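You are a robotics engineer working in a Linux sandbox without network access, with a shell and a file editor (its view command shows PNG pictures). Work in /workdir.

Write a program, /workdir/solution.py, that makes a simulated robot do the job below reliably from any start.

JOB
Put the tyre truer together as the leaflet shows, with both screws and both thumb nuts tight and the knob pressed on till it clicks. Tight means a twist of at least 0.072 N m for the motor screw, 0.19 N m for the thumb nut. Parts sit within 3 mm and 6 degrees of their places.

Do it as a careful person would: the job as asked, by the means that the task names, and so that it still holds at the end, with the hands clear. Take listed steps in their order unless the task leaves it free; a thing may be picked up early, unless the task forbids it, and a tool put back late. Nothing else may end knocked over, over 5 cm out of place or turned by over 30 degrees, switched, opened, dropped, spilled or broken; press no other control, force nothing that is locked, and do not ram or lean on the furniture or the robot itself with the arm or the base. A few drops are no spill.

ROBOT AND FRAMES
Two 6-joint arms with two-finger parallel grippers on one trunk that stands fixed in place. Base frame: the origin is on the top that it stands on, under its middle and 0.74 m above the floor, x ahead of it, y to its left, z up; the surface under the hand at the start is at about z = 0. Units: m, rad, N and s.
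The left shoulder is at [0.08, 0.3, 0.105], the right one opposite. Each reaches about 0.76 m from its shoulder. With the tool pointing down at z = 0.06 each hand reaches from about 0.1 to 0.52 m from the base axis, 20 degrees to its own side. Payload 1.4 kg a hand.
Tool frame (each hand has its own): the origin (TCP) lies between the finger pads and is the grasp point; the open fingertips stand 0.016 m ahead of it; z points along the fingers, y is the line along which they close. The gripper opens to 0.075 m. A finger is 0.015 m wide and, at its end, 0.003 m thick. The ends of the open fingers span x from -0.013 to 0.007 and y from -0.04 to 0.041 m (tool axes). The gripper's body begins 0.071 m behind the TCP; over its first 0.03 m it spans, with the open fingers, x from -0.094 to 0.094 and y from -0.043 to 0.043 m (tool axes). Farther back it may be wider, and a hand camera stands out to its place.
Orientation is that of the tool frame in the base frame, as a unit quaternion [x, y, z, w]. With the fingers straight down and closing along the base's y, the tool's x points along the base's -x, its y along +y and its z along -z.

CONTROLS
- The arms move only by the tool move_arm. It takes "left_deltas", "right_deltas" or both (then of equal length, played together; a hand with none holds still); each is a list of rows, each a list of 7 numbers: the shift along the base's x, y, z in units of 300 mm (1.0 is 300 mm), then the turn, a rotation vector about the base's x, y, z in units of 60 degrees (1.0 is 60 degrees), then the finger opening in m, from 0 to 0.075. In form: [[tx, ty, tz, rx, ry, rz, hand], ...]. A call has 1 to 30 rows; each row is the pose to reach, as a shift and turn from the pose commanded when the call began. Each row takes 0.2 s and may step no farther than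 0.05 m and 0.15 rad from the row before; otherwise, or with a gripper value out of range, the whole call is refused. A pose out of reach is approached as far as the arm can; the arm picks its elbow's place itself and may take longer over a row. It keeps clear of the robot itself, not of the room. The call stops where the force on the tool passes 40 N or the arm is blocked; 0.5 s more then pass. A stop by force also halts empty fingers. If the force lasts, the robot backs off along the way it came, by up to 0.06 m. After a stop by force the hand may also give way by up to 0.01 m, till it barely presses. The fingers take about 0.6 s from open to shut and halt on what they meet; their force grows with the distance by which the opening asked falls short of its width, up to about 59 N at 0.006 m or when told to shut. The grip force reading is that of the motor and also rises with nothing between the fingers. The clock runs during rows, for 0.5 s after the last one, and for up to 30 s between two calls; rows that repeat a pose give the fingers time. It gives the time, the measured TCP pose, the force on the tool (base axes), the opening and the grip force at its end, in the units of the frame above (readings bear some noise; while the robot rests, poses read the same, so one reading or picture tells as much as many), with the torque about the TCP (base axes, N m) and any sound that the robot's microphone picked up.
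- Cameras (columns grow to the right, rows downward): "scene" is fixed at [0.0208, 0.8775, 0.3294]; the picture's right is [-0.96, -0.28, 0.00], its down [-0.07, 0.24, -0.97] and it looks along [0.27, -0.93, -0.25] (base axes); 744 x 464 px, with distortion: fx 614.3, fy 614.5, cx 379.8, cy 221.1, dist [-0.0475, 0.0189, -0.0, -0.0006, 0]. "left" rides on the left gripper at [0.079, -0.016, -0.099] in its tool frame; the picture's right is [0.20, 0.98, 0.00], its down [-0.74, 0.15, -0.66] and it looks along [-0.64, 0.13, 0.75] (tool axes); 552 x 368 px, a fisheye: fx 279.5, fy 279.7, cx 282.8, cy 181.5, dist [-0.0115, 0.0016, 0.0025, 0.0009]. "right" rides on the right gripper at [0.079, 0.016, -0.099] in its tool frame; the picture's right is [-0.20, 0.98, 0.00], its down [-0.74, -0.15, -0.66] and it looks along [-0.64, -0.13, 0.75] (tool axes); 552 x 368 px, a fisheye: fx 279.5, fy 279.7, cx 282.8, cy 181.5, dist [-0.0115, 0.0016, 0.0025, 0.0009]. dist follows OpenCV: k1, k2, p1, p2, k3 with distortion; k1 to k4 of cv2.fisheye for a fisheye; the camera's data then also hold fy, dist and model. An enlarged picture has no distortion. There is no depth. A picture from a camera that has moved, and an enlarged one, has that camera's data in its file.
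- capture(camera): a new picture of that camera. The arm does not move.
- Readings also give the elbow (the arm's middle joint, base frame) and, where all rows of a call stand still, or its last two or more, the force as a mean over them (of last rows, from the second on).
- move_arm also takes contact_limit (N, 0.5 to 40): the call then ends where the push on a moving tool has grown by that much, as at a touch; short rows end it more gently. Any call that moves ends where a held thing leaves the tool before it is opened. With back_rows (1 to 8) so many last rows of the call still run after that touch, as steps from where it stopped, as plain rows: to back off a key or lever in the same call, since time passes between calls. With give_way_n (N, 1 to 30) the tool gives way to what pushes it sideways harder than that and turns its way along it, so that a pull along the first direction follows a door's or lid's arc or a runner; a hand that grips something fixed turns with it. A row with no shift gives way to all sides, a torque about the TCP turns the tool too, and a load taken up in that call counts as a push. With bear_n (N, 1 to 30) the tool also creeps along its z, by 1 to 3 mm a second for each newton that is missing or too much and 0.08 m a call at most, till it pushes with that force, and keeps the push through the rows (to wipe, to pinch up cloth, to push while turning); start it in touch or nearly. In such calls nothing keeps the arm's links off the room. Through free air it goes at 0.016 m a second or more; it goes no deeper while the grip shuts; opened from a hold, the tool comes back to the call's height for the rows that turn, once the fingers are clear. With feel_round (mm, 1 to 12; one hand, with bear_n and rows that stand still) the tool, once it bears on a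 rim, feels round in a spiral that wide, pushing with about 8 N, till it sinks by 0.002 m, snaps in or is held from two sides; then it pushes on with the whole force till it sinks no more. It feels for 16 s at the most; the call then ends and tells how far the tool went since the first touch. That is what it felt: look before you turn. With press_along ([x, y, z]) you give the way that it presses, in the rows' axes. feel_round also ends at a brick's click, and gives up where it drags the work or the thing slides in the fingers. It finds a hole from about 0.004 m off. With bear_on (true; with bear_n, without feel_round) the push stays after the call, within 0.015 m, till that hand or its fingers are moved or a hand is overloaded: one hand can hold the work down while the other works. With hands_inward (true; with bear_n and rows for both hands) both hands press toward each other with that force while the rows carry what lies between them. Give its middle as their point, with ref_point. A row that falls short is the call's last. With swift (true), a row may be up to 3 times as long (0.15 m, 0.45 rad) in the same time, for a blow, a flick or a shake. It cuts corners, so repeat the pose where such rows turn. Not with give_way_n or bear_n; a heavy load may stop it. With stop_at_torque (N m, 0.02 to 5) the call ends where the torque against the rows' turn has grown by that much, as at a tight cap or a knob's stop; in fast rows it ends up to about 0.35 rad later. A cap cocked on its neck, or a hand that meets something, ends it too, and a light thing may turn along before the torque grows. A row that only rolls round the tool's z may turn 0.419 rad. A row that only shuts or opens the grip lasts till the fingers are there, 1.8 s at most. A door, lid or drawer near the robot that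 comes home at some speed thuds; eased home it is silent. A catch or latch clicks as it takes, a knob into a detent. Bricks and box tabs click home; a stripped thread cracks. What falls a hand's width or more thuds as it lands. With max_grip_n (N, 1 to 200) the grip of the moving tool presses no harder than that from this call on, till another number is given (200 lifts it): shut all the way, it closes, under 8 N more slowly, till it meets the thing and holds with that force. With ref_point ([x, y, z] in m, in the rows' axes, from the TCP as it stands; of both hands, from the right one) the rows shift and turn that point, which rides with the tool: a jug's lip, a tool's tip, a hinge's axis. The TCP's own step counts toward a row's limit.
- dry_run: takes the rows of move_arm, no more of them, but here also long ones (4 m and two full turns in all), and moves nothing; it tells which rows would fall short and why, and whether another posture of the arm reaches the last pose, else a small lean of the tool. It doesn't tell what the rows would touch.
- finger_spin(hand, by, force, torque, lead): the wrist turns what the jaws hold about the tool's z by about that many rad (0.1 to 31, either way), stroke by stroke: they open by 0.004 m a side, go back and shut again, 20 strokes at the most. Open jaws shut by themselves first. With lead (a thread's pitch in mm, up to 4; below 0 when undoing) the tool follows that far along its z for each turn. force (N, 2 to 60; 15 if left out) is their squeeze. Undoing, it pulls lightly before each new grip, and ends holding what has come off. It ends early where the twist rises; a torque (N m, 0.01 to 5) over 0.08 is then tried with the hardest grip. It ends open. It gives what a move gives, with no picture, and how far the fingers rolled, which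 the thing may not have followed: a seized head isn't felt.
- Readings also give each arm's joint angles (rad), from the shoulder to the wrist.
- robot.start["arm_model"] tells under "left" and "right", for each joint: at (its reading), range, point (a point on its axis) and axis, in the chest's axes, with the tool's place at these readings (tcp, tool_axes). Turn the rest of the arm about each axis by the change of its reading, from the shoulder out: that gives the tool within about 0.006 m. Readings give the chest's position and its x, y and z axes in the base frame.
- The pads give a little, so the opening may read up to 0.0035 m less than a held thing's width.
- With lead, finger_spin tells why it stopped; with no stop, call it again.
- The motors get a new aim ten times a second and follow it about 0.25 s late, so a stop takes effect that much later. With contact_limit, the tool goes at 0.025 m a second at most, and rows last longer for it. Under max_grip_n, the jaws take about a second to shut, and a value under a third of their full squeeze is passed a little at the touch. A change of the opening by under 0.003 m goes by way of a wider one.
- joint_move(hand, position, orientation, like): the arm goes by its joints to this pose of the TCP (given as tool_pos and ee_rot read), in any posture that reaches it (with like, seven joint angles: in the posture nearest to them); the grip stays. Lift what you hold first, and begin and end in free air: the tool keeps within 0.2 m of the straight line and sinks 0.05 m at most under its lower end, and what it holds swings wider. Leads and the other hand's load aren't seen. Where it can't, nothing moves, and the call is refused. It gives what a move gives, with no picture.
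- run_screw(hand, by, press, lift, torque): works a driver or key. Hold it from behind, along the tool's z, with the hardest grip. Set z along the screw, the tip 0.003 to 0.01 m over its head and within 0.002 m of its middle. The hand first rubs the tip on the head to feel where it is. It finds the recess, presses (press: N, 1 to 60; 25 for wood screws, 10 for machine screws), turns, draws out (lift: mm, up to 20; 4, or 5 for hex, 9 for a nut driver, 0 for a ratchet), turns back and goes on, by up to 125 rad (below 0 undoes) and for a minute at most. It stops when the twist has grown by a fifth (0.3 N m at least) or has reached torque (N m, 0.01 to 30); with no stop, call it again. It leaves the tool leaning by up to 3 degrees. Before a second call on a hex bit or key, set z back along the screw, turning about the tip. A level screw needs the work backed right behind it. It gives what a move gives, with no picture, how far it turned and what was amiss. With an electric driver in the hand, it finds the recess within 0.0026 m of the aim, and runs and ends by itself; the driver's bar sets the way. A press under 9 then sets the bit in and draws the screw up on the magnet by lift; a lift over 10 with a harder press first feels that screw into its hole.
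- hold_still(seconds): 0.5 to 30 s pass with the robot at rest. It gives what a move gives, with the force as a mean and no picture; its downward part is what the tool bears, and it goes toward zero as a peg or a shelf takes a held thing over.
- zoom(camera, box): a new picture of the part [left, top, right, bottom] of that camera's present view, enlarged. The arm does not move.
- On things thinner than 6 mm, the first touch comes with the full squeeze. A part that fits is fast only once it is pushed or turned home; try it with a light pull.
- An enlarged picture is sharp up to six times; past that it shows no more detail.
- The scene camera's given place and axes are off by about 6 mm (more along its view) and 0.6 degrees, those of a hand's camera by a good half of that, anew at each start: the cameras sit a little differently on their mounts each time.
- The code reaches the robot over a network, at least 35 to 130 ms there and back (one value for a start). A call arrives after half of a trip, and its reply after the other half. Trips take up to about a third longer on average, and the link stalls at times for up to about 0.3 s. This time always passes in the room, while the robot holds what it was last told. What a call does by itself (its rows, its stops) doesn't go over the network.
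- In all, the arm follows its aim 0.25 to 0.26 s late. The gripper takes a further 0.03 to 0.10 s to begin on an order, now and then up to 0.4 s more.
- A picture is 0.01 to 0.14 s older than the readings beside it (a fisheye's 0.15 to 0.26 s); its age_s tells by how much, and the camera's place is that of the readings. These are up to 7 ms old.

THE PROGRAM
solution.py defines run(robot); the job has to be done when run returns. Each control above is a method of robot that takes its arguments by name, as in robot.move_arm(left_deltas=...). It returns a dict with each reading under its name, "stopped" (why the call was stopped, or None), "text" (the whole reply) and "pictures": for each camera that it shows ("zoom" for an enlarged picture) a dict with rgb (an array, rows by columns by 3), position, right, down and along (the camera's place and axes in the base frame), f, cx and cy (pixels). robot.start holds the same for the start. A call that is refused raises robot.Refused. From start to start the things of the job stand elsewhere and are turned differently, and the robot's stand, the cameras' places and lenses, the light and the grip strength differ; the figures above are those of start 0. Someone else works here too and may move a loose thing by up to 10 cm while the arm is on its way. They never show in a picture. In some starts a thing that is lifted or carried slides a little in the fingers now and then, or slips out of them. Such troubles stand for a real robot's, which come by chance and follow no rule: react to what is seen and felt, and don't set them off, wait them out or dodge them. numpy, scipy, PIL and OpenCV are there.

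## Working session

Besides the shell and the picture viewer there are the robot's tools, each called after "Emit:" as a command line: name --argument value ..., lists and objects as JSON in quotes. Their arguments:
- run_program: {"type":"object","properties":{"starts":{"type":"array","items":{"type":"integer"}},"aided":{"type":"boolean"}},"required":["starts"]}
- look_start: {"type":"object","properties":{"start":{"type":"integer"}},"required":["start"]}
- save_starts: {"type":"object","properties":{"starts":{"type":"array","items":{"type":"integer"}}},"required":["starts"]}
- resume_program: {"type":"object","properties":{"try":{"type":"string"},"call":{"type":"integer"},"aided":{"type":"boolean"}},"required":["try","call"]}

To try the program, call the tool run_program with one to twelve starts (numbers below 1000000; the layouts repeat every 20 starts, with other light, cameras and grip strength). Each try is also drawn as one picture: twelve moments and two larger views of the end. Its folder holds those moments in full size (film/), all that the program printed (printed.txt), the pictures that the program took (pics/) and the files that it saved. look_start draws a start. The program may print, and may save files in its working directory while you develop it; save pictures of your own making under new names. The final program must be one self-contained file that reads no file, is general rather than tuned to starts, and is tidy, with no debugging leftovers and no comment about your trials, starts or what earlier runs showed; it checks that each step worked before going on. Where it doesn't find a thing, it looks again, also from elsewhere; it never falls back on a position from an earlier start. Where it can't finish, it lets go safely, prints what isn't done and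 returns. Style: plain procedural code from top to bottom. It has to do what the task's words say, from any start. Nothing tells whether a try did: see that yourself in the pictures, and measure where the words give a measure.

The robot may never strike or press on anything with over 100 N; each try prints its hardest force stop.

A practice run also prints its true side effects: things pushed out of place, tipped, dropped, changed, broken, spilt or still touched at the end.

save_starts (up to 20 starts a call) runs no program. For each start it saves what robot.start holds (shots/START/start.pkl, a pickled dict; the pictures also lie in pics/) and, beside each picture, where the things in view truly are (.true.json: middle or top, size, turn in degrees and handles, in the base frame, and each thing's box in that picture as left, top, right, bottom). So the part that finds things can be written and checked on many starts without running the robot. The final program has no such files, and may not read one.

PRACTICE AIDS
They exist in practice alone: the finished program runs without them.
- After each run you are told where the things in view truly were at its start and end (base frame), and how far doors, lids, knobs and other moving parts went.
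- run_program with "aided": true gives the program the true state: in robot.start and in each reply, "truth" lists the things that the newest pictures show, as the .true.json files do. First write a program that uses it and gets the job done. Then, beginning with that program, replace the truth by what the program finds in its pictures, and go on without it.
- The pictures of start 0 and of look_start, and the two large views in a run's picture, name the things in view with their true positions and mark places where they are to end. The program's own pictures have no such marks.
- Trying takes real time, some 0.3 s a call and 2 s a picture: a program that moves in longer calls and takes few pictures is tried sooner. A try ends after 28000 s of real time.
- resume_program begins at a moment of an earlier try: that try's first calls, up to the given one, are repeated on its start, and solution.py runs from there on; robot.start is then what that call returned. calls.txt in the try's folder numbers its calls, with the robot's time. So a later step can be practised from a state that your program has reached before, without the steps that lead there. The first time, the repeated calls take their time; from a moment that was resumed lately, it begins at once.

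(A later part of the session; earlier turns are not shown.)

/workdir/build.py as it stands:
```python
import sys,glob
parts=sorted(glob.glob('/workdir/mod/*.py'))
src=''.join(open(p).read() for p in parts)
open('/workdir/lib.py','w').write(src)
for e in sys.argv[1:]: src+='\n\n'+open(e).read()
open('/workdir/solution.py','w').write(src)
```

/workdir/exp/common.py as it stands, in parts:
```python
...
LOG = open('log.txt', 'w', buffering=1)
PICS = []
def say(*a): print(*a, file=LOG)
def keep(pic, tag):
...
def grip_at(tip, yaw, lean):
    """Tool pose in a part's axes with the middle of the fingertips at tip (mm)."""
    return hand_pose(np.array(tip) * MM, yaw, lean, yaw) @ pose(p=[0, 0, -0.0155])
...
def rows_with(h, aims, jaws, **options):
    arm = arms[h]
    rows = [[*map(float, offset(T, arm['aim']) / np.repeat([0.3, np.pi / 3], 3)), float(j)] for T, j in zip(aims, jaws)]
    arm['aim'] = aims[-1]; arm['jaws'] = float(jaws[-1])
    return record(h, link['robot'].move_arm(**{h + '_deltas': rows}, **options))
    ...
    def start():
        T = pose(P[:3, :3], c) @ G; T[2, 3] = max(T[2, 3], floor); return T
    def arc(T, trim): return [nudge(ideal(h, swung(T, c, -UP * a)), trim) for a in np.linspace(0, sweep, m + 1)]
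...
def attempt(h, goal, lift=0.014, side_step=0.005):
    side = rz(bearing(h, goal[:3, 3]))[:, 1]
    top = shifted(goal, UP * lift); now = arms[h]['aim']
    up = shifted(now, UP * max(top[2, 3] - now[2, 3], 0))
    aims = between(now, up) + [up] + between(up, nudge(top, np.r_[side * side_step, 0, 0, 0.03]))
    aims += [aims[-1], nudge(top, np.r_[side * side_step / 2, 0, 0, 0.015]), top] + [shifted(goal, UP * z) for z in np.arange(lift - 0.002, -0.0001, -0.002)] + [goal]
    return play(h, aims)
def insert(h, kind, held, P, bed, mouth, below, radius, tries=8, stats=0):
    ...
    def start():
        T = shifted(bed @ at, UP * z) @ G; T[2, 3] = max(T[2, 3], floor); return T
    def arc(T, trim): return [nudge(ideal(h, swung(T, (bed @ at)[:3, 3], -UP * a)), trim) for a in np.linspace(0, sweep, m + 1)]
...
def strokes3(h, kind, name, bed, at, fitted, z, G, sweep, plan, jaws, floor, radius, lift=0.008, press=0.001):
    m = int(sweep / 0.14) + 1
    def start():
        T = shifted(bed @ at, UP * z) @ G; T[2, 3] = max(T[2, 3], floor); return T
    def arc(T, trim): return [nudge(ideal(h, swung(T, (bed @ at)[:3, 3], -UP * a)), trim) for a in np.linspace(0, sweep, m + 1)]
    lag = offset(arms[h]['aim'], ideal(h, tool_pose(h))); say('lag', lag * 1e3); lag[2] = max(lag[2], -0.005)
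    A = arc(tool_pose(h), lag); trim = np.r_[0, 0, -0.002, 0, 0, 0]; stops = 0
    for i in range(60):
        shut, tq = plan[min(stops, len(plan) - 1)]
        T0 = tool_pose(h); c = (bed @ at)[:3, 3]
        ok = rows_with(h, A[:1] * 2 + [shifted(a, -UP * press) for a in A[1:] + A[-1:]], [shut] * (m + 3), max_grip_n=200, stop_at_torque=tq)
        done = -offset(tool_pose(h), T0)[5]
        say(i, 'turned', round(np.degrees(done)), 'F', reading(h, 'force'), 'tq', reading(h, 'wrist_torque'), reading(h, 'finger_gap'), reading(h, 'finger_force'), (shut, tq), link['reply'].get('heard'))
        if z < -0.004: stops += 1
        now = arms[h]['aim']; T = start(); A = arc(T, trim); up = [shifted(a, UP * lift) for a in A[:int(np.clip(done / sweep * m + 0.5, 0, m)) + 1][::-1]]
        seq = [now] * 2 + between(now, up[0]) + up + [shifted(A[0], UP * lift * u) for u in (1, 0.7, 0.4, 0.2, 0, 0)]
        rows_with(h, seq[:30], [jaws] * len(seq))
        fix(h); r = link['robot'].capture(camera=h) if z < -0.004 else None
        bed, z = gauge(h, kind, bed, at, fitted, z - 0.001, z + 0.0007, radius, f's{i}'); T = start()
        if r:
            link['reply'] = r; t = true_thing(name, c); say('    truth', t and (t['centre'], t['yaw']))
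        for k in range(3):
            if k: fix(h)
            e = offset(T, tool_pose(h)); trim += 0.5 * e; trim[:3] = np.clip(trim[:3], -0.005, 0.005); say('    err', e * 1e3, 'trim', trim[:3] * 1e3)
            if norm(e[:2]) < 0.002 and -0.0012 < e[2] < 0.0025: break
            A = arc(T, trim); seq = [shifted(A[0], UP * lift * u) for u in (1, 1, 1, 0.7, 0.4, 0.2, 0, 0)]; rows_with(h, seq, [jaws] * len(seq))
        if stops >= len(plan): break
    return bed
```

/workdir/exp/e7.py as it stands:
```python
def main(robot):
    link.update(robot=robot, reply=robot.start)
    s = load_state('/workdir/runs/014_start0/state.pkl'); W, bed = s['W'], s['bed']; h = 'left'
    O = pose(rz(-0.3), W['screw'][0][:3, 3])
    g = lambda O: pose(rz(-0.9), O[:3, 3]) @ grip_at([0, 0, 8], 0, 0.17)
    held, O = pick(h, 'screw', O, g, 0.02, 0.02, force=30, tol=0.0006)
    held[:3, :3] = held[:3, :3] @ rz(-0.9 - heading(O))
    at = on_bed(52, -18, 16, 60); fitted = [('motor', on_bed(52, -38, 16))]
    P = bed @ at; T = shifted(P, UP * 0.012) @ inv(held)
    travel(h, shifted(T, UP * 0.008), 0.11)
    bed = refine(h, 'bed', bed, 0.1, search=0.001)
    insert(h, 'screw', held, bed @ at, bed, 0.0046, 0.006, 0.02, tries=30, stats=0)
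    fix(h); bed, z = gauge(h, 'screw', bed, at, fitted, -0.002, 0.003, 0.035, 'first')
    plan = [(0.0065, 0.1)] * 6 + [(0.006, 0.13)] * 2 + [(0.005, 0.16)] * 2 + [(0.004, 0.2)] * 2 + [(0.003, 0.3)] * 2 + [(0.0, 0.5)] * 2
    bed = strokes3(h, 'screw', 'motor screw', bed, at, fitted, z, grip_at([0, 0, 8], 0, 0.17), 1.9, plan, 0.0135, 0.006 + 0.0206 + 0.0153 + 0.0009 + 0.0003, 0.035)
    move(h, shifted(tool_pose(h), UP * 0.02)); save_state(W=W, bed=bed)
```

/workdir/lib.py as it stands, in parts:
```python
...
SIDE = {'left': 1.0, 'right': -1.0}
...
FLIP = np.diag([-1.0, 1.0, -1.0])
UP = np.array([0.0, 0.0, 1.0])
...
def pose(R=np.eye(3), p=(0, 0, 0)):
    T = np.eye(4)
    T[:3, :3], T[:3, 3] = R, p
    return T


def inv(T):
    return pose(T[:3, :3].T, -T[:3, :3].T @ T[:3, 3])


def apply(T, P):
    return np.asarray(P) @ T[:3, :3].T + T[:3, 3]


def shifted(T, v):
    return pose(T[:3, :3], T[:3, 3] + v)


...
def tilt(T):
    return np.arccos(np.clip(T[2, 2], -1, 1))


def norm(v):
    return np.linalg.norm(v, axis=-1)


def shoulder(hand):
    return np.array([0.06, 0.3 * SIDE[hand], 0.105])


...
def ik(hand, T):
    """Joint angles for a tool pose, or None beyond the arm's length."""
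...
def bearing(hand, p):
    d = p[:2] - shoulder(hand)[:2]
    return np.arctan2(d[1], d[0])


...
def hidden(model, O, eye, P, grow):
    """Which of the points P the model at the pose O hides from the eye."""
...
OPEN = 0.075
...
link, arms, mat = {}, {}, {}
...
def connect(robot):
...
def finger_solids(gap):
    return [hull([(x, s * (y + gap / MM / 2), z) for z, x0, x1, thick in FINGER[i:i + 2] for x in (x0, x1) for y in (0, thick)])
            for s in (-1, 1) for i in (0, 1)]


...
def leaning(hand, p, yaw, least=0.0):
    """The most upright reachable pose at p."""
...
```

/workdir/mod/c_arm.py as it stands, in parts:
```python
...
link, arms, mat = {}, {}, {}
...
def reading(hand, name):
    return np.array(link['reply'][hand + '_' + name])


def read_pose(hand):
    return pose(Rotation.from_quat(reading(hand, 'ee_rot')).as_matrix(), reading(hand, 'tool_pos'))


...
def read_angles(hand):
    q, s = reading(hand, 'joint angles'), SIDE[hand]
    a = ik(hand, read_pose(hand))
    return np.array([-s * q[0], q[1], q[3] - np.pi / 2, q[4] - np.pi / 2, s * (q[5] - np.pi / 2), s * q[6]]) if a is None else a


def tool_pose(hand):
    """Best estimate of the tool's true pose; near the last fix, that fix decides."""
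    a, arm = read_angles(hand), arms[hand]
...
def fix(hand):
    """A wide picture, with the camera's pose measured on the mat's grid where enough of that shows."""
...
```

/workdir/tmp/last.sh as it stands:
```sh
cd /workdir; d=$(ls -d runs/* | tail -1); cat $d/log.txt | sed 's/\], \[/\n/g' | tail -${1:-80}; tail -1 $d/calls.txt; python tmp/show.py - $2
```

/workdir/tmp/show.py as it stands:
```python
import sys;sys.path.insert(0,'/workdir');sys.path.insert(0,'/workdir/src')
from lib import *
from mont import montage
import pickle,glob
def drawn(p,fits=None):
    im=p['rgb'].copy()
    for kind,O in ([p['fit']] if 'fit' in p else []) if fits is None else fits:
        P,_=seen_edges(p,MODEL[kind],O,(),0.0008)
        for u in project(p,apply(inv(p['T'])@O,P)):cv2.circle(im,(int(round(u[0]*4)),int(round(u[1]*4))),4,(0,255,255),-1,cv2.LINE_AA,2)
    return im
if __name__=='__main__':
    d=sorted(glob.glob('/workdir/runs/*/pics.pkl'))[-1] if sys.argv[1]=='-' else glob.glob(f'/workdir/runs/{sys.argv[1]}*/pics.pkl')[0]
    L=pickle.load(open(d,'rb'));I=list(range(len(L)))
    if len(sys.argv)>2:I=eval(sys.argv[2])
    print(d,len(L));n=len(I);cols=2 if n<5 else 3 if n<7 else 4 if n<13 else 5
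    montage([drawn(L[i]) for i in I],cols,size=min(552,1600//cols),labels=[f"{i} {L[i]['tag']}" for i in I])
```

```bash
cd /workdir && sh tmp/last.sh 150 "[-23,-19,-15,-11,-7,-1]" | cut -c1-150
```

```text
refine screw [ 0.89 -0.15  0.   -0.   -0.   -0.  ] 0.9
  settle True [ 0.34 -3.3  -0.87  2.64 -6.5  -8.23]
  settle True [ 1.55  1.32  2.6   0.27 -0.48  2.21]
  settle True [ 0.53 -0.59  0.91 -0.61 -2.34 -0.06]
grasp t 135.7 stop None p [467.42 156.5   28.37] F [-1.8  1.1 -0.5] gap 7.7 44.6 {}
in hand [ 0.33  0.03  0.29  0.16 -1.65  0.  ] 1.0
lift t 137.0 stop None p [465.46 156.66  43.15] F [-1.5  0.2 -1.9] gap 7.7 44.0 {}
in hand [-0.07  0.02  0.06 -2.9  -3.91  0.01] 0.98
refine bed [-0.22  0.56  0.   -0.   -0.    0.28] 0.66
  hover [-0.5   0.22 -0.69  0.42  5.41 -2.64]
  hover [ 0.32  0.06 -1.85 -2.29  0.94 -0.22]
  try True [-0.44  0.07 -0.39  1.03  1.54  2.18] F [ 3.5 -1.7  3.5] None
    bed moved [ 0.39 -0.38 -2.34] 0.77 part [-0.03  0.01  0.85] 0.91
lag [-0.7  -0.02 -4.14 -1.    7.75 -0.45]
0 turned 108 F [-7.7  5.5  0.7] tq [-0.02 -0.05  0.05] 0.0077 44.6 (0.0065, 0.1) None
    bed moved [-1.38 -0.49 20.27] 0.89 part [-0.02  0.01  0.02] 0.53
    err [-1.09  1.91 -1.93  3.63  8.38 26.68] trim [-0.55  0.96 -2.96]
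    err [-1.45  1.62 -0.33  3.5   9.54 -4.67] trim [-1.27  1.77 -3.13]
    err [-2.06  1.27  0.81  2.42 10.42 -5.86] trim [-2.3   2.4  -2.72]
1 turned 108 F [ 1.  -0.8  1.2] tq [0.03 0.   0.04] 0.0079 41.6 (0.0065, 0.1) None
    bed moved [-0.2  -0.05  4.73] 0.91 part [-0.02  0.01 -0.82] 0.56
    err [-1.32 -2.69 -2.24 -4.59  8.27 -0.89] trim [-2.96  1.06 -3.84]
    err [-1.97 -2.18 -0.01 -6.53  1.75 -9.2 ] trim [-3.94 -0.03 -3.85]
    err [-1.98 -1.96 -0.06 -5.07  2.2  -7.55] trim [-4.93 -1.01 -3.88]
2 turned 109 F [-3.1  2.2  0.7] tq [-0.05 -0.07 -0.02] 0.0082 14.7 (0.0065, 0.1) None
    bed moved [-0.18 -0.01  0.67] 0.9 part [ 0.02 -0.   -0.71] 0.58
    err [-1.62  1.04 -0.25  8.23  9.94  1.48] trim [-5.  -0.5 -4. ]
3 turned 109 F [-2.1  2.2  0.2] tq [-0.06 -0.07  0.07] 0.0082 11.8 (0.0065, 0.1) None
    bed moved [ 0.   -0.02  0.23] 0.91 part [-0.07  0.03 -1.09] 0.61
    err [-1.36  0.4  -1.38  1.81  6.36 -1.45] trim [-5.   -0.29 -4.69]
    err [-1.52  0.46 -1.26  1.02  5.87 -2.6 ] trim [-5.   -0.07 -5.  ]
    err [-1.57  0.65 -0.86  1.97  4.08 -1.08] trim [-5.    0.26 -5.  ]
4 turned 109 F [-1.7  1.6  0.7] tq [-0.05 -0.11  0.06] 0.0084 12.0 (0.0065, 0.1) None
    bed moved [ 0.18 -0.02  1.06] 0.92 part [-0.01  0.   -1.03] 0.51
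    err [-1.55 -0.4  -0.35  2.05 -1.15  4.16] trim [-5.    0.06 -5.  ]
5 turned 108 F [ 1.5 -1.7  2.6] tq [0.07 0.   0.05] 0.0082 16.8 (0.0065, 0.1) None
    bed moved [-0.25 -0.09  0.33] 0.91 part [-0.06  0.02 -1.57] 0.53
    err [-1.5  -0.82 -0.85 -4.3  -2.66 -0.91] trim [-5.   -0.35 -5.  ]
6 turned 108 F [-0.3  1.   2. ] tq [-0.01 -0.11  0.05] 0.0084 12.5 (0.0065, 0.1) None
    bed moved [ 0.08  0.15 -1.23] 0.89 part [ 0.  -0.  -1.6] 0.43
    err [-1.57 -1.77 -0.89 -7.76 -3.53  2.72] trim [-5.   -1.24 -5.  ]
    err [-1.5  -0.71 -0.99 -2.15 -2.54  1.08] trim [-5.  -1.6 -5. ]
7 turned 108 F [-3.   1.9  1. ] tq [-0.05 -0.12  0.11] 0.0084 11.2 (0.0065, 0.1) None
    bed moved [-0.08 -0.13  1.02] 0.89 part [-0.02  0.01 -1.82] 0.52
    err [-1.72 -0.35 -1.01 -2.4  -0.37  2.11] trim [-5.   -1.77 -5.  ]
8 turned 108 F [-4.   3.9  0.8] tq [-0.01 -0.07  0.03] 0.0077 41.3 (0.0065, 0.1) None
    bed moved [-0.06 -0.11 -0.05] 0.9 part [-0.   0.  -2.1] 0.47
    err [-1.99 -0.47 -1.28  1.5   1.73 -5.38] trim [-5. -2. -5.]
    err [-1.96 -0.18 -1.33  1.97  0.83 -6.98] trim [-5.   -2.09 -5.  ]
    err [-1.97  0.92 -1.32  2.27 -1.09 -4.65] trim [-5.   -1.64 -5.  ]
9 turned 109 F [-1.6  1.9  2.6] tq [-0.02 -0.1   0.06] 0.0079 39.6 (0.0065, 0.1) None
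    bed moved [-0.01  0.06 -0.16] 0.89 part [-0.01  0.01 -2.52] 0.46
    err [-1.94 -1.14 -1.4  -2.43  0.48  3.77] trim [-5.   -2.21 -5.  ]
    err [-1.81 -0.19 -1.6   1.89 -0.98  2.46] trim [-5.  -2.3 -5. ]
    err [-1.87 -0.06 -1.33  1.52 -1.5   2.37] trim [-5.   -2.33 -5.  ]
10 turned 108 F [0.5 0.2 3.9] tq [-0.01 -0.06  0.12] 0.0082 13.9 (0.0065, 0.1) None
    bed moved [-0.04  0.05 -1.71] 0.9 part [-0.04  0.02 -2.74] 0.49
    err [-1.5  -0.99 -1.55 -4.8  -2.34 -2.2 ] trim [-5.   -2.82 -5.  ]
    err [-1.79  0.43 -1.25  0.01  0.42 -0.43] trim [-5.   -2.61 -5.  ]
    err [-1.5   0.68 -1.51  3.67  3.68  1.16] trim [-5.   -2.27 -5.  ]
11 turned 109 F [-2.3  1.9  1.9] tq [ 0.03 -0.09  0.06] 0.0082 11.4 (0.0065, 0.1) None
    bed moved [-0.18 -0.01  1.94] 0.9 part [-0.02 -0.   -3.19] 0.58
    err [-1.72  0.36 -1.41  3.42  2.38  5.24] trim [-5.   -2.09 -5.  ]
    err [-1.83  0.71 -1.42  1.69 -1.43 -0.88] trim [-5.   -1.74 -5.  ]
    err [-1.75  0.7  -1.39  1.   -2.8  -1.04] trim [-5.   -1.38 -5.  ]
12 turned 109 F [-5.9  3.7  0.2] tq [-0.02 -0.11  0.06] 0.0077 42.1 (0.0065, 0.1) None
    bed moved [ 0.02  0.12 -1.72] 0.88 part [ 0.02 -0.   -3.53] 0.45
    err [-1.89 -1.6  -1.6  -7.9   2.76 -3.66] trim [-5.   -2.18 -5.  ]
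    err [-1.99 -0.95 -1.54 -4.39  1.44 -2.88] trim [-5.   -2.66 -5.  ]
    err [-2.11  0.75 -1.51  2.87  5.49 -0.13] trim [-5.   -2.28 -5.  ]
13 turned 109 F [ 3.7 -1.7  2.4] tq [ 0.05 -0.01  0.05] 0.0082 15.6 (0.0065, 0.1) None
    bed moved [-0.11  0.03 -1.01] 0.91 part [-0.    0.   -3.56] 0.4
    err [-1.42 -0.28 -1.62  1.97 -5.51  7.26] trim [-5.   -2.42 -5.  ]
    err [-1.53 -0.52 -1.52  1.21 -4.93 -3.85] trim [-5.   -2.68 -5.  ]
    err [-1.61 -0.3  -1.47  1.47 -3.72 -4.56] trim [-5.   -2.83 -5.  ]
14 turned 109 F [ 0.9 -0.1  1.8] tq [-0.01  0.04  0.05] 0.0084 12.0 (0.0065, 0.1) None
    bed moved [ 0.2  -0.18  2.3 ] 0.92 part [ 0.    0.01 -3.81] 0.55
    err [-1.7  -0.14 -1.42 -4.36  1.93  6.6 ] trim [-5.   -2.89 -5.  ]
    err [-1.75  0.89 -1.33  1.7   1.23 -1.7 ] trim [-5.   -2.45 -5.  ]
    err [-1.68  0.97 -1.42  3.24  2.19 -2.34] trim [-5.   -1.97 -5.  ]
15 turned 109 F [ 0.8 -0.2  2.1] tq [ 0.05 -0.07  0.02] 0.0082 16.5 (0.0065, 0.1) None
    bed moved [-0.22 -0.42  0.07] 0.9 part [-0.    0.   -4.07] 0.48
    err [-1.63 -0.39 -1.44 -3.08  0.11 -0.38] trim [-5.   -2.16 -5.  ]
    err [-1.75  0.04 -1.38 -1.12  0.46 -1.23] trim [-5.   -2.14 -5.  ]
    err [-1.78  0.08 -1.27 -1.07 -0.8  -0.94] trim [-5.  -2.1 -5. ]
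16 turned 109 F [ 9.  -4.9  4.8] tq [ 0.12 -0.02  0.08] 0.0084 11.2 (0.0065, 0.1) None
    bed moved [-0.08  0.48 -2.09] 0.91 part [ 0.01  0.   -4.3 ] 0.52
    truth ([0.429, 0.056, 0.025], -154.0)
271 437.0 s zoom
/workdir/runs/027_start0/pics.pkl 22Traceback (most recent call last):
  File "/workdir/tmp/show.py", line 16, in <module>
    montage([drawn(L[i]) for i in I],cols,size=min(552,1600//cols),labels=[f"{i} {L[i]['tag']}" for i in I])
                   ~^^^
IndexError: list index out of range
```

```bash
cd /workdir && python - <<'E'
import re
s=open('mod/c_arm.py').read()
s=s.replace("""    q, s = reading(hand, 'joint angles'), SIDE[hand]
    a = ik(hand, read_pose(hand))
    return np.array([-s * q[0], q[1], q[3] - np.pi / 2, q[4] - np.pi / 2, s * (q[5] - np.pi / 2), s * q[6]]) if a is None else a
""","""    a = ik(hand, read_pose(hand))
    if a is None:
        q, s = reading(hand, 'joint angles'), SIDE[hand]
        a = np.array([-s * q[0], q[1], q[3] - np.pi / 2, q[4] - np.pi / 2, s * (q[5] - np.pi / 2), s * q[6]])
    return a
""")
open('mod/c_arm.py','w').write(s)
s=open('exp/common.py').read()
s=s.replace("def say(*a): print(*a, file=LOG)","T0 = time.time()\ndef say(*a): print(round(time.time() - T0), *a, file=LOG)")
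s=s.replace("fix(h); r = link['robot'].capture(camera=h) if z < -0.004 else None","fix(h); r = None")
s=s.replace("if norm(e[:2]) < 0.002 and -0.0012 < e[2] < 0.0025: break\n            A = arc(T, trim); seq = [shifted(A[0], UP * lift * u) for u in (1, 1, 1, 0.7, 0.4, 0.2, 0, 0)]; rows_with(h, seq, [jaws] * len(seq))\n        if stops","if norm(e[:2]) < 0.003 and -0.0022 < e[2] < 0.0025: break\n            A = arc(T, trim); seq = [shifted(A[0], UP * lift * u) for u in (1, 1, 1, 0.7, 0.4, 0.2, 0, 0)]; rows_with(h, seq, [jaws] * len(seq))\n        if stops")
open('exp/common.py','w').write(s)
s=open('exp/e7.py').read()
s=s.replace("grip_at([0, 0, 8], 0, 0.17)","grip_at([2, 0, 8], 0, 0.1)").replace("16, 60)","16, 65)").replace("0.0009 + 0.0003","0.0006 + 0.0008").replace("1.9, plan","1.5, plan")
s=s.replace("plan = [(0.0065, 0.1)] * 6 + [(0.006, 0.13)] * 2","plan = [(0.006, 0.1)] * 9 + [(0.006, 0.13)] * 2")
open('exp/e7.py','w').write(s)
E
python build.py exp/common.py exp/e7.py
```

```text
(no output)
```

Emit:
resume_program --try "014_start0" --call 120

```text
start 0: the program ran to its end; ended at 546 s after 189 calls; force stops 0; side effects: none; picture: runs/028_start0/film.png
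truly, at the start (base frame, m): truer motor middle [0.389, 0.254, 0.027], turned 161.0 degrees; wheel spindle middle [0.475, -0.292, 0.021], turned -177.0 degrees; spindle clamp middle [0.195, 0.158, 0.013], turned 172.0 degrees; abrasive block middle [0.274, -0.212, 0.025], turned -9.0 degrees; motor screw middle [0.464, 0.151, 0.014], turned 57.0 degrees; motor screw middle [0.291, 0.353, 0.014], turned 135.0 degrees; thumb nut middle [0.357, -0.308, 0.013], turned -19.0 degrees; thumb nut middle [0.458, -0.184, 0.013], turned -9.0 degrees; speed knob middle [0.255, 0.203, 0.014], turned -146.0 degrees; stubby screwdriver middle [0.389, 0.371, 0.054], turned 76.0 degrees; truer bed middle [0.378, 0.075, 0.043], turned -90.0 degrees; truer work board middle [0.37, 0.075, 0.02], turned -90.0 degrees; truer leaflet middle [0.645, 0.058, 0.133], turned -91.0 degrees
truly, at the end (base frame, m): truer motor middle [0.408, 0.043, 0.043], turned -89.0 degrees; wheel spindle middle [0.475, -0.295, 0.021], turned -177.0 degrees; spindle clamp middle [0.195, 0.158, 0.013], turned 172.0 degrees; abrasive block middle [0.274, -0.212, 0.025], turned -9.0 degrees; motor screw middle [0.427, 0.059, 0.023], turned 52.0 degrees; motor screw middle [0.291, 0.353, 0.014], turned 135.0 degrees; thumb nut middle [0.357, -0.308, 0.013], turned -19.0 degrees; thumb nut middle [0.458, -0.184, 0.013], turned -9.0 degrees; speed knob middle [0.414, 0.134, 0.05], turned -147.0 degrees; truer bed middle [0.375, 0.077, 0.043], turned -90.0 degrees; truer work board middle [0.37, 0.075, 0.02], turned -90.0 degrees; truer leaflet middle [0.645, 0.058, 0.133], turned -91.0 degrees; stubby screwdriver middle [0.388, 0.371, 0.054], turned 26.0 degrees
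```

```bash
cd /workdir && sh tmp/last.sh 150 "[-23,-19,-15,-11,-7,-1]" | cut -c1-150
```

```text
5 refine screw [ 0.98 -0.09  0.   -0.    0.    0.  ] 0.91
9   settle True [-0.61 -2.62 -2.77  1.38  3.61 -6.06]
12   settle True [ 0.23 -0.17  1.04  0.98  0.37  1.43]
15   settle True [ 1.09  0.02  0.98 -0.46 -0.53 -1.21]
17 grasp t 135.6 stop None p [468.06 153.23  27.16] F [-1.6  1.3 -0.4] gap 7.7 44.2 {}
20 in hand [ 0.35 -0.05  0.08 13.8  -6.86 -0.07] 0.69
21 lift t 136.9 stop None p [467.35 153.66  42.54] F [-1.1  0.  -1.5] gap 7.7 44.0 {}
22 in hand [  0.32  -0.13  -0.05  14.2  -13.88  -0.45] 0.77
31 refine bed [-0.45  0.11 -0.   -0.   -0.    1.15] 0.69
35   hover [-1.18 -0.28 -1.89  3.38  8.26 -1.77]
39   hover [ 0.67 -0.52  1.   -3.   -0.81 -3.31]
45   try False [-0.07  0.73 -4.94  0.71 -0.06  4.83] F [ 6.1 -2.8  6.1] None
53   try False [-0.23 -0.74 -4.96  0.99 -0.51  0.13] F [ 3.7 -0.6  5.4] None
61   try False [-0.37 -0.06 -4.82  0.88 -0.45 -1.55] F [ 2.6 -0.6  3.4] None
67   try False [-1.09  0.46 -5.07  2.01  2.23  2.11] F [ 4.3 -2.   4. ] None
73   try True [ 1.29 -0.84 -1.67 -2.27 -7.8  -0.48] F [ 1.4 -0.4  3.1] None
76     bed moved [-0.22  0.07  2.81] 0.89 part [ 0.02 -0.    2.02] 0.9
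76 lag [-0.63 -1.34 -4.    0.24  0.38 -2.9 ]
82 0 turned 86 F [-2.6  1.6  0.7] tq [0.01 0.05 0.05] 0.0077 44.2 (0.006, 0.1) None
90     bed moved [-0.04 -0.6   6.71] 0.94 part [-0.02 -0.    2.64] 0.53
90     err [ 0.09  2.96  2.77  4.2   6.42 16.85] trim [ 0.05  1.48 -0.62]
94     err [ 0.8   1.02 -0.52 -0.86  0.37 -1.26] trim [ 0.45  1.99 -0.88]
103 1 turned 85 F [-2.9  1.2  0.8] tq [0.04 0.04 0.06] 0.0079 22.7 (0.006, 0.1) None
110     bed moved [-0.47  0.25  4.66] 0.92 part [-0.05  0.02  2.02] 0.41
110     err [ 0.67  0.21  1.92 -2.58 -8.44  8.15] trim [0.78 2.1  0.08]
121 2 turned 85 F [ 0.3 -0.2  0.2] tq [-0.02  0.03  0.02] 0.0077 43.4 (0.006, 0.1) None
129     bed moved [-0.23 -0.23  3.85] 0.9 part [ 0.01 -0.01  1.  ] 0.42
129     err [ 0.41  0.19 -0.33 -1.47 -3.06 -3.86] trim [ 0.99  2.19 -0.08]
140 3 turned 85 F [-1.2  0.  -0.4] tq [0.02 0.05 0.05] 0.0077 44.0 (0.006, 0.1) None
149     bed moved [0.   0.31 0.46] 0.92 part [ 0.07 -0.02  0.14] 0.36
149     err [ 0.12  0.05  0.05 -1.32 -2.57  0.42] trim [ 1.05  2.22 -0.05]
160 4 turned 85 F [-2.9  0.9 -0.2] tq [0.04 0.12 0.04] 0.0077 43.7 (0.006, 0.1) None
168     bed moved [ 0.11 -0.14  0.  ] 0.9 part [ 0.02 -0.   -1.02] 0.42
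168     err [ 0.03  0.73 -0.98  0.01  2.83 -0.4 ] trim [ 1.06  2.58 -0.54]
177 5 turned 85 F [-3.6  1.9  0.1] tq [-0.06 -0.1   0.05] 0.0077 43.9 (0.006, 0.1) None
183     bed moved [-0.01  0.11  0.66] 0.89 part [ 0.04 -0.   -1.86] 0.57
183     err [-0.19 -1.21 -0.66  0.91 -0.3  -3.9 ] trim [ 0.97  1.98 -0.87]
194 6 turned 85 F [-0.8  1.4 -0.1] tq [-0.03  0.07  0.04] 0.0077 44.0 (0.006, 0.1) None
201     bed moved [-0.23 -0.12  0.65] 0.91 part [ 0.02  0.01 -1.89] 0.51
201     err [-0.34  0.87 -0.67  2.61  8.46 -1.79] trim [ 0.8   2.41 -1.21]
209 7 turned 85 F [10.2 -6.4  3.2] tq [0.03 0.04 0.05] 0.0077 43.9 (0.006, 0.1) None
216     bed moved [-0.07  0.18 -0.74] 0.9 part [ 0.04  0.   -2.04] 0.6
216     err [-0.2  -1.1  -0.79  1.88 -3.33 -1.18] trim [ 0.7   1.86 -1.61]
226 8 turned 85 F [-1.7  1.2  2.1] tq [-0.09 -0.04  0.01] 0.0077 44.2 (0.006, 0.1) None
234     bed moved [-0.25 -0.09  1.26] 0.91 part [ 0.01  0.01 -2.12] 0.6
234     err [-0.31  0.44 -0.86  2.87  8.65  2.97] trim [ 0.54  2.08 -2.03]
242 9 turned 85 F [-3.2  1.9  0.5] tq [-0.04 -0.09  0.04] 0.0077 43.9 (0.006, 0.1) None
250     bed moved [ 0.15  0.2  -1.83] 0.88 part [ 0.02  0.01 -2.4 ] 0.59
250     err [-0.23  0.66 -0.91 -0.23  0.07 -1.09] trim [ 0.43  2.41 -2.49]
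262 10 turned 85 F [ 4.5 -4.1  2.1] tq [0.12 0.06 0.05] 0.0077 44.0 (0.006, 0.1) None
269     bed moved [-0.09 -0.03  1.2 ] 0.89 part [ 0.03 -0.   -2.81] 0.55
269     err [-0.21  0.1  -0.77 -1.6  -1.53  1.  ] trim [ 0.32  2.46 -2.87]
278 11 turned 85 F [-3.1  1.5  1.1] tq [-0.02 -0.07  0.08] 0.0077 43.6 (0.006, 0.1) None
287     bed moved [-0.11  0.09 -0.31] 0.89 part [ 0.05 -0.01 -3.15] 0.64
287     err [-0.21 -0.19 -0.99  3.11  2.46 -2.32] trim [ 0.22  2.36 -3.37]
297 12 turned 85 F [-1.4  0.6  0.8] tq [-0.01 -0.02  0.08] 0.0079 43.4 (0.006, 0.1) None
304     bed moved [ 0.19  0.12 -5.36] 0.89 part [-0.01  0.01 -3.2 ] 0.59
304     err [-0.29 -0.48 -0.91  0.55  1.93 -9.  ] trim [ 0.08  2.12 -3.82]
315 13 turned 85 F [-12.2   6.3   1. ] tq [-0.09 -0.06  0.01] 0.0082 22.6 (0.006, 0.1) None
325     bed moved [ 0.09 -0.1   0.04] 0.88 part [ 0.04  0.   -3.16] 0.53
325     err [-0.6   0.18 -0.69  1.83  0.27  2.68] trim [-0.22  2.21 -4.17]
339 14 turned 85 F [-2.8  1.6  0.6] tq [-0.06 -0.11  0.05] 0.0077 44.1 (0.006, 0.1) None
353     bed moved [-0.39 -0.28  6.54] 0.91 part [-0.02  0.01 -3.23] 0.53
353     err [-0.64  1.   -0.9   1.62  6.09  8.31] trim [-0.54  2.71 -4.62]
369 15 turned 85 F [-2.8  1.1  0.9] tq [-0.11 -0.06  0.04] 0.0079 23.2 (0.006, 0.1) None
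385     bed moved [ 0.    0.23 -5.54] 0.9 part [ 0.06 -0.   -3.3 ] 0.59
385     err [-0.43 -0.78 -0.94 -3.29  1.63 -6.82] trim [-0.75  2.33 -5.  ]
399 16 turned 85 F [-2.6  0.5  0.7] tq [-0.07 -0.03  0.04] 0.0079 22.5 (0.006, 0.1) None
415     bed moved [-0.39 -0.14  9.76] 0.89 part [ 0.04 -0.01 -3.83] 0.5
415     err [-0.24  0.39 -0.9   2.84 -1.81 14.23] trim [-0.88  2.52 -5.  ]
434 17 turned 85 F [-2.7  1.3  2.2] tq [-0.05 -0.07  0.09] 0.0077 43.4 (0.006, 0.1) None
447     bed moved [-0.11  0.04  1.14] 0.9 part [ 0.02 -0.   -4.17] 0.56
447     err [-0.28 -0.57 -0.9  -2.23  4.79 -0.13] trim [-1.02  2.24 -5.  ]
461 18 turned 85 F [-4.   2.4  1.9] tq [-0.02 -0.18  0.07] 0.0077 44.1 (0.006, 0.1) None
478     bed moved [-0.34 -0.11  1.52] 0.9 part [ 0.05 -0.01 -4.32] 0.64
478     err [-0.14 -0.23 -0.88 -2.04 -1.68 -1.15] trim [-1.09  2.12 -5.  ]
492 19 turned 85 F [-2.5  2.   1.6] tq [-0.09 -0.08  0.06] 0.0077 44.1 (0.006, 0.1) None
506     bed moved [-0.04  0.04 -0.04] 0.91 part [ 0.01 -0.   -4.46] 0.52
506     err [-0.3  -0.13 -0.78 -0.04  3.83 -7.73] trim [-1.24  2.06 -5.  ]
520 20 turned 85 F [-3.   1.6  0.1] tq [-0.02 -0.03  0.06] 0.0079 22.8 (0.006, 0.1) None
535     bed moved [-0.08 -0.06 -1.06] 0.91 part [ 0.01 -0.   -4.73] 0.56
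535     err [ 0.05 -0.06 -0.78  1.02  3.21 -1.73] trim [-1.21  2.03 -5.  ]
549 21 turned 85 F [-2.8  1.1  1.5] tq [ 0.1  -0.17  0.09] 0.0077 43.4 (0.006, 0.1) None
562     bed moved [-0.22  0.31 -0.58] 0.89 part [ 0.03 -0.01 -5.07] 0.59
562     err [-0.27  0.23 -0.96 -0.82  1.28  4.87] trim [-1.35  2.15 -5.  ]
574 22 turned 85 F [-3.2  2.1  0.8] tq [-0.04 -0.09  0.07] 0.0077 44.6 (0.006, 0.1) None
586     bed moved [ 0.19 -0.04  2.75] 0.91 part [ 0.04 -0.01 -5.19] 0.56
586     err [-0.29 -0.29 -0.77  1.55  4.24 -2.49] trim [-1.49  2.   -5.  ]
598 23 turned 85 F [-2.7  1.3  1.3] tq [-0.02 -0.07  0.05] 0.0079 22.8 (0.006, 0.1) None
610     bed moved [-0.4   0.17 -2.86] 0.9 part [ 0.04 -0.01 -5.3 ] 0.57
610     err [ 0.21 -0.05 -0.98  0.34 -4.03 -0.89] trim [-1.39  1.97 -5.  ]
622 24 turned 85 F [-2.5  0.8  1.5] tq [-0.07 -0.24  0.05] 0.0077 43.9 (0.006, 0.1) None
633     bed moved [ 0.16  0.15 -1.82] 0.87 part [ 0.04 -0.01 -5.49] 0.56
633     err [-0.21  0.26 -0.91  3.15  5.15 -3.53] trim [-1.49  2.11 -5.  ]
646 25 turned 85 F [-0.9  0.6  2.5] tq [0.   0.   0.04] 0.0077 43.8 (0.006, 0.1) None
658     bed moved [-0.37 -0.06  0.85] 0.89 part [ 0.04 -0.01 -5.64] 0.59
658     err [ 0.   -0.29 -0.99 -4.99 -6.83  3.81] trim [-1.49  1.96 -5.  ]
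673 26 turned 84 F [ 1.3 -0.6  2.5] tq [0.04 0.03 0.09] 0.0077 43.9 (0.006, 0.1) None
682     bed moved [-0.03  0.13 -0.8 ] 0.91 part [ 0.05 -0.01 -5.99] 0.64
682     err [-0.27 -0.57 -0.92  1.28  6.79 -3.44] trim [-1.63  1.68 -5.  ]
686 CUT stopped in row 4 (left hand): the torque grew by the amount asked; the commanded pose is now the measured one {} aim [-0.52  0.84 -0.59 -0.28 
686 27 turned 10 F [ 3.1 -1.1  1.1] tq [-0.11 -0.07 -0.09] 0.0074 42.2 (0.006, 0.13) None
692     bed moved [-0.23  0.01 -0.2 ] 0.89 part [ 0.08 -0.02 -6.09] 0.61
692     err [  0.07  -0.83  -0.81  -2.38 -10.63  -9.79] trim [-1.59  1.26 -5.  ]
696 CUT stopped in row 9 (left hand): the torque grew by the amount asked; the commanded pose is now the measured one {} aim [-0.53  0.85 -0.6  -0.27 
696 28 turned 34 F [ 8.4 -5.3  1.8] tq [ 0.04  0.06 -0.09] 0.0074 39.8 (0.006, 0.13) None
703     bed moved [0.21 0.   0.74] 0.92 part [ 0.03 -0.01 -6.04] 0.59
703     err [-0.1   0.54 -0.88  1.02 -0.8  -3.34] trim [-1.64  1.53 -5.  ]
707 CUT stopped in row 9 (left hand): the torque grew by the amount asked; the commanded pose is now the measured one {} aim [-0.53  0.84 -0.59 -0.28 
707 29 turned 35 F [ 3.9 -1.7  1.6] tq [ 0.04  0.05 -0.14] 0.0074 44.1 (0.005, 0.16) None
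714     bed moved [-0.3   0.05 -0.66] 0.91 part [ 0.06 -0.01 -5.98] 0.54
714     err [-0.06  0.65 -0.89  0.09 -0.37  2.7 ] trim [-1.67  1.86 -5.  ]
723 30 turned 84 F [-2.7  0.3  1. ] tq [0.02 0.01 0.1 ] 0.0077 26.5 (0.005, 0.16) None
731     bed moved [ 0.    0.11 -0.67] 0.9 part [ 0.06 -0.01 -5.94] 0.58
731     err [-0.24 -0.26 -0.78 -1.91  4.86 -3.47] trim [-1.79  1.73 -5.  ]
736 CUT stopped in row 9 (left hand): the torque grew by the amount asked; the commanded pose is now the measured one {} aim [-0.53  0.84 -0.59 -0.28 
736 31 turned 39 F [ 4.  -2.5  1.9] tq [ 0.    0.05 -0.14] 0.0074 46.3 (0.004, 0.2) None
743     bed moved [ 0.07 -0.01 -1.48] 0.9 part [ 0.06 -0.01 -5.91] 0.58
743     err [-0.17  0.32 -0.67 -5.09  1.43 -9.92] trim [-1.88  1.89 -5.  ]
747 CUT stopped in row 9 (left hand): the torque grew by the amount asked; the commanded pose is now the measured one {} aim [-0.53  0.84 -0.59 -0.28 
747 32 turned 39 F [ 3.  -1.2  1.3] tq [-0.11  0.04 -0.12] 0.0074 47.5 (0.004, 0.2) None
754     bed moved [-0.25  0.07  1.6 ] 0.9 part [ 0.06 -0.   -5.88] 0.67
754     err [-0.08 -0.53 -0.7   3.49  0.45 -0.44] trim [-1.92  1.62 -5.  ]
762 33 turned 84 F [-0.2 -0.3  2.7] tq [0.12 0.05 0.18] 0.0074 47.6 (0.003, 0.3) None
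770     bed moved [-0.28  0.2  -1.18] 0.9 part [ 0.06 -0.01 -6.  ] 0.61
770     err [ 0.03 -0.54 -0.95 -0.64 -0.15  4.58] trim [-1.9   1.36 -5.  ]
778 34 turned 84 F [-3.   2.   2.3] tq [0.09 0.   0.21] 0.0074 45.9 (0.003, 0.3) None
787     bed moved [ 0.02  0.05 -1.07] 0.89 part [ 0.04 -0.   -5.92] 0.55
787     err [-0.1   0.42 -0.7   2.38 -0.49 -5.67] trim [-1.95  1.57 -5.  ]
794 35 turned 84 F [-3.1  2.   1.5] tq [0.14 0.2  0.26] 0.0072 58.8 (0.0, 0.5) None
804     bed moved [-0.23  0.19 -0.67] 0.87 part [ 0.05 -0.   -6.  ] 0.57
804     err [ 0.07 -0.   -0.98  2.93 -2.18  3.25] trim [-1.92  1.57 -5.  ]
811 36 turned 84 F [-7.4  4.  -0.3] tq [ 0.04 -0.07  0.26] 0.0072 58.6 (0.0, 0.5) None
820     bed moved [ 0.01  0.02 -1.53] 0.89 part [ 0.03 -0.   -5.94] 0.57
820     err [-0.06  0.14 -0.73  2.29  2.75 -4.69] trim [-1.95  1.64 -5.  ]
309 545.7 s move_arm
/workdir/runs/028_start0/pics.pkl 46
```

```bash
cd /workdir
cat > tmp/cover.py <<'E'
import sys;sys.path.insert(0,'/workdir')
from lib import *
import pickle
class R: start=pickle.load(open('/workdir/shots/0/start.pkl','rb'))
connect(R)
X,Y=np.meshgrid(np.arange(0.07,0.54,0.015),np.arange(-0.52,0.46,0.015),indexing='ij');P=np.c_[X.ravel(),Y.ravel(),np.full(X.size,0.012)]
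keep=np.ones(len(P),bool)
for c,r in (((0.03,0),0.06),((0.06,0.3),0.12),((0.06,-0.3),0.12)):keep&=norm(P[:,:2]-c)>r
P=P[keep]
C=[]
for h,s in SIDE.items():
  for x in np.arange(0.2,0.5,0.04):
    for y in np.arange(-0.02,0.52,0.04):
      p=np.array([x,y*s,0.17]);b=bearing(h,p)
      if norm(p[:2]-shoulder(h)[:2])<0.17:continue
      for roll in np.arange(-1.8,1.81,0.3):
        T=leaning(h,p,b+roll)
        if T is None or tilt(T@pose(FLIP))>0.3:continue
        cam=T@arms[h]['mount'];Q=apply(inv(cam),P);u=Q[:,:2]/np.maximum(Q[:,2:],1e-3)
        ok=(abs(u[:,0])<0.72)&(u[:,1]>-0.72)&(u[:,1]<0.68)&(Q[:,2]<0.36)&(norm(Q)<0.40)
        ok&=~hidden(finger_solids(OPEN),T,cam[:3,3],P,0.006)
        C.append((h,p,b+roll,ok,cam))
print(len(C),len(P))
M=np.array([c[3] for c in C]).astype(float)
def value(n):return (np.minimum(n,1)*3+np.minimum(n,2)*1+np.minimum(n,3)*0.2).sum(-1)
for N in (10,12,14):
  sel=[]
  for k in range(N):sel.append(int(value(M[sel].sum(0)+M).argmax()))
  for it in range(6):
    for k in range(N):
      o=sel[:k]+sel[k+1:];sel[k]=int(value(M[o].sum(0)+M).argmax())
  n=M[sel].sum(0);print(N,[(n>=k).mean().round(3) for k in (1,2,3)])
  for i in sorted(sel):print('  ',C[i][0],C[i][1].round(2),round(C[i][2],2),int(M[i].sum()))
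E
time python tmp/cover.py; python - <<'E'
import json
for s in range(20):
    t=json.load(open(f'/workdir/shots/{s}/pics/000_scene.true.json'))['things']
    print(s,[(x['name'][-7:],x['centre'],x['size'],x['yaw']) for x in t if x['name'] in ('truer leaflet',)],[(x['centre']) for x in t if x['name'] in ('truer work board','stubby screwdriver')])
E
```

```text
2606 1907
10 [np.float64(0.962), np.float64(0.5), np.float64(0.057)]
   left [0.2  0.02 0.17] 0.69 301
   left [0.24 0.3  0.17] -0.6 302
   left [0.28 0.22 0.17] 0.85 296
   left [0.4  0.26 0.17] -0.12 281
   right [ 0.2  -0.02  0.17] -0.69 301
   right [ 0.24 -0.42  0.17] -1.49 232
   right [ 0.32 -0.14  0.17] -0.95 307
   right [ 0.32 -0.3   0.17] 1.2 304
   right [ 0.36 -0.38  0.17] -1.76 295
   right [ 0.4  -0.06  0.17] 0.01 278
12 [np.float64(0.984), np.float64(0.656), np.float64(0.078)]
   left [ 0.2  -0.02  0.17] -2.96 280
   left [ 0.2  -0.02  0.17] 0.64 316
   left [0.24 0.38 0.17] 1.32 189
   left [0.28 0.22 0.17] 0.85 296
   left [0.28 0.3  0.17] -0.6 311
   left [0.44 0.26 0.17] -0.1 208
   right [ 0.24 -0.26  0.17] 1.12 299
   right [ 0.24 -0.42  0.17] -1.49 232
   right [ 0.32 -0.02  0.17] 1.42 295
   right [ 0.32 -0.38  0.17] -1.5 301
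   right [ 0.4  -0.1   0.17] 0.23 281
   right [ 0.4  -0.34  0.17] 0.48 268
14 [np.float64(0.994), np.float64(0.787), np.float64(0.224)]
   left [0.2  0.02 0.17] -2.91 284
   left [0.24 0.02 0.17] 0.8 314
   left [0.24 0.38 0.17] 1.32 189
   left [0.28 0.3  0.17] -0.6 311
   left [0.32 0.22 0.17] 0.9 307
   left [0.4  0.1  0.17] -2.33 280
   left [0.44 0.26 0.17] -0.1 208
   right [ 0.2  -0.02  0.17] 2.91 277
   right [ 0.24 -0.18  0.17] 1.49 301
   right [ 0.24 -0.42  0.17] -1.49 232
   right [ 0.32 -0.38  0.17] -1.5 301
   right [ 0.36 -0.3   0.17] 1.8 294
   right [ 0.4  -0.1   0.17] 0.23 281
   right [ 0.4  -0.3   0.17] -1.8 282
0 [('leaflet', [0.645, 0.058, 0.133], [0.42, 0.193, 0.265], -91.0)] [[0.389, 0.371, 0.054], [0.37, 0.075, 0.02]]
1 [('leaflet', [0.592, -0.075, 0.133], [0.42, 0.193, 0.265], -90.0)] [[0.339, 0.221, 0.054], [0.32, -0.075, 0.02]]
2 [('leaflet', [0.645, 0.002, 0.133], [0.42, 0.193, 0.265], -90.0)] [[0.389, 0.271, 0.054], [0.37, -0.025, 0.02]]
3 [('leaflet', [0.642, -0.025, 0.133], [0.42, 0.193, 0.265], -90.0)] [[0.388, 0.271, 0.054], [0.37, -0.025, 0.02]]
4 [('leaflet', [0.642, -0.125, 0.133], [0.42, 0.193, 0.265], -90.0)] [[0.389, 0.171, 0.054], [0.37, -0.125, 0.02]]
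5 [('leaflet', [0.592, 0.075, 0.133], [0.42, 0.193, 0.265], -90.0)] [[0.339, 0.371, 0.054], [0.32, 0.075, 0.02]]
6 [('leaflet', [0.648, -0.012, 0.133], [0.42, 0.193, 0.265], -91.0)] [[0.389, 0.271, 0.054], [0.37, -0.025, 0.02]]
7 [('leaflet', [0.642, 0.025, 0.133], [0.42, 0.193, 0.265], -90.0)] [[0.388, 0.321, 0.054], [0.37, 0.025, 0.02]]
8 [('leaflet', [0.642, 0.025, 0.133], [0.42, 0.193, 0.265], -90.0)] [[0.389, 0.321, 0.054], [0.37, 0.025, 0.02]]
9 [('leaflet', [0.592, -0.075, 0.133], [0.42, 0.193, 0.265], -90.0)] [[0.339, 0.221, 0.054], [0.32, -0.075, 0.02]]
10 [('leaflet', [0.592, 0.025, 0.133], [0.42, 0.193, 0.265], -90.0)] [[0.339, 0.321, 0.054], [0.32, 0.025, 0.02]]
11 [('leaflet', [0.647, 0.06, 0.133], [0.42, 0.193, 0.265], -89.0)] [[0.389, 0.371, 0.054], [0.37, 0.075, 0.02]]
12 [('leaflet', [0.642, -0.025, 0.133], [0.42, 0.193, 0.265], -90.0)] [[0.389, 0.271, 0.054], [0.37, -0.025, 0.02]]
13 [('leaflet', [0.595, -0.101, 0.133], [0.42, 0.193, 0.265], -91.0)] [[0.339, 0.221, 0.054], [0.32, -0.075, 0.02]]
14 [('leaflet', [0.592, 0.025, 0.133], [0.42, 0.193, 0.265], -90.0)] [[0.339, 0.321, 0.054], [0.32, 0.025, 0.02]]
15 [('leaflet', [0.642, -0.025, 0.133], [0.42, 0.193, 0.265], -90.0)] [[0.389, 0.271, 0.054], [0.37, -0.025, 0.02]]
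16 [('leaflet', [0.642, -0.075, 0.133], [0.42, 0.193, 0.265], -90.0)] [[0.389, 0.221, 0.054], [0.37, -0.075, 0.02]]
17 [('leaflet', [0.642, 0.025, 0.133], [0.42, 0.193, 0.265], -90.0)] [[0.389, 0.321, 0.054], [0.37, 0.025, 0.02]]
18 [('leaflet', [0.642, -0.025, 0.133], [0.42, 0.193, 0.265], -90.0)] [[0.388, 0.271, 0.054], [0.37, -0.025, 0.02]]
19 [('leaflet', [0.592, 0.025, 0.133], [0.42, 0.193, 0.265], -90.0)] [[0.339, 0.321, 0.054], [0.32, 0.025, 0.02]]
real	0m14.607s
user	0m12.757s
sys	0m2.010s
```

```bash
cd /workdir && python - <<'E'
s=open('tmp/cover.py').read()
s=s[:s.index('print(len(C)')]+'''
n2=len(C)//2
L=[c for c in C if c[0]=='left' and c[1][1]>0.05 and c[1][0]>0.23]
from scipy.spatial import cKDTree
mir=cKDTree(P).query(P*[1,-1,1])[1]
M=np.array([c[3].astype(float)+c[3][mir] for c in L])
def value(n):return (np.minimum(n,1)*4+np.minimum(n,2)*1+np.minimum(n,3)*0.2).sum(-1)
rng=np.random.default_rng(0)
for N in (8,9):
 best=None
 for rep in range(8):
  sel=list(rng.integers(len(L),size=N))
  for it in range(5):
    for k in range(N):
      o=sel[:k]+sel[k+1:];sel[k]=int(value(M[o].sum(0)+M).argmax())
  if best is None or value(M[sel].sum(0))>value(M[best].sum(0)):best=sel
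 n=M[best].sum(0);print(N,[(n>=k).mean().round(3) for k in (1,2,3)],P[n==0][:,:2].round(2).tolist())
 for i in sorted(best):print('  ',L[i][1].round(2),round(L[i][2],2),'roll',round(L[i][2]-bearing('left',L[i][1]),2),int(M[i].sum()))
'''
open('tmp/cover.py','w').write(s)
E
python tmp/cover.py
```

```text
8 [np.float64(0.996), np.float64(0.92), np.float64(0.37)] [[0.07, -0.07], [0.07, -0.05], [0.07, 0.05], [0.07, 0.07], [0.08, -0.07], [0.08, -0.05], [0.08, 0.05], [0.08, 0.07]]
   [0.24 0.06 0.17] -2.43 roll -1.5 597
   [0.24 0.22 0.17] -1.92 roll -1.5 544
   [0.24 0.22 0.17] -1.32 roll -0.9 612
   [0.24 0.38 0.17] 1.32 roll 0.9 478
   [0.28 0.34 0.17] 1.38 roll 1.2 582
   [0.32 0.3  0.17] 1.2 roll 1.2 642
   [0.4  0.06 0.17] -0.01 roll 0.6 556
   [0.44 0.3  0.17] 0.0 roll 0.0 410
9 [np.float64(1.0), np.float64(0.95), np.float64(0.472)] []
   [0.24 0.06 0.17] -2.43 roll -1.5 597
   [0.24 0.14 0.17] -1.63 roll -0.9 605
   [0.24 0.26 0.17] -1.72 roll -1.5 520
   [0.24 0.38 0.17] 1.32 roll 0.9 478
   [0.28 0.26 0.17] -1.38 roll -1.2 606
   [0.28 0.34 0.17] 1.38 roll 1.2 582
   [0.36 0.34 0.17] 1.33 roll 1.2 562
   [0.4  0.06 0.17] -0.61 roll 0.0 504
   [0.44 0.26 0.17] -0.1 roll 0.0 432
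```

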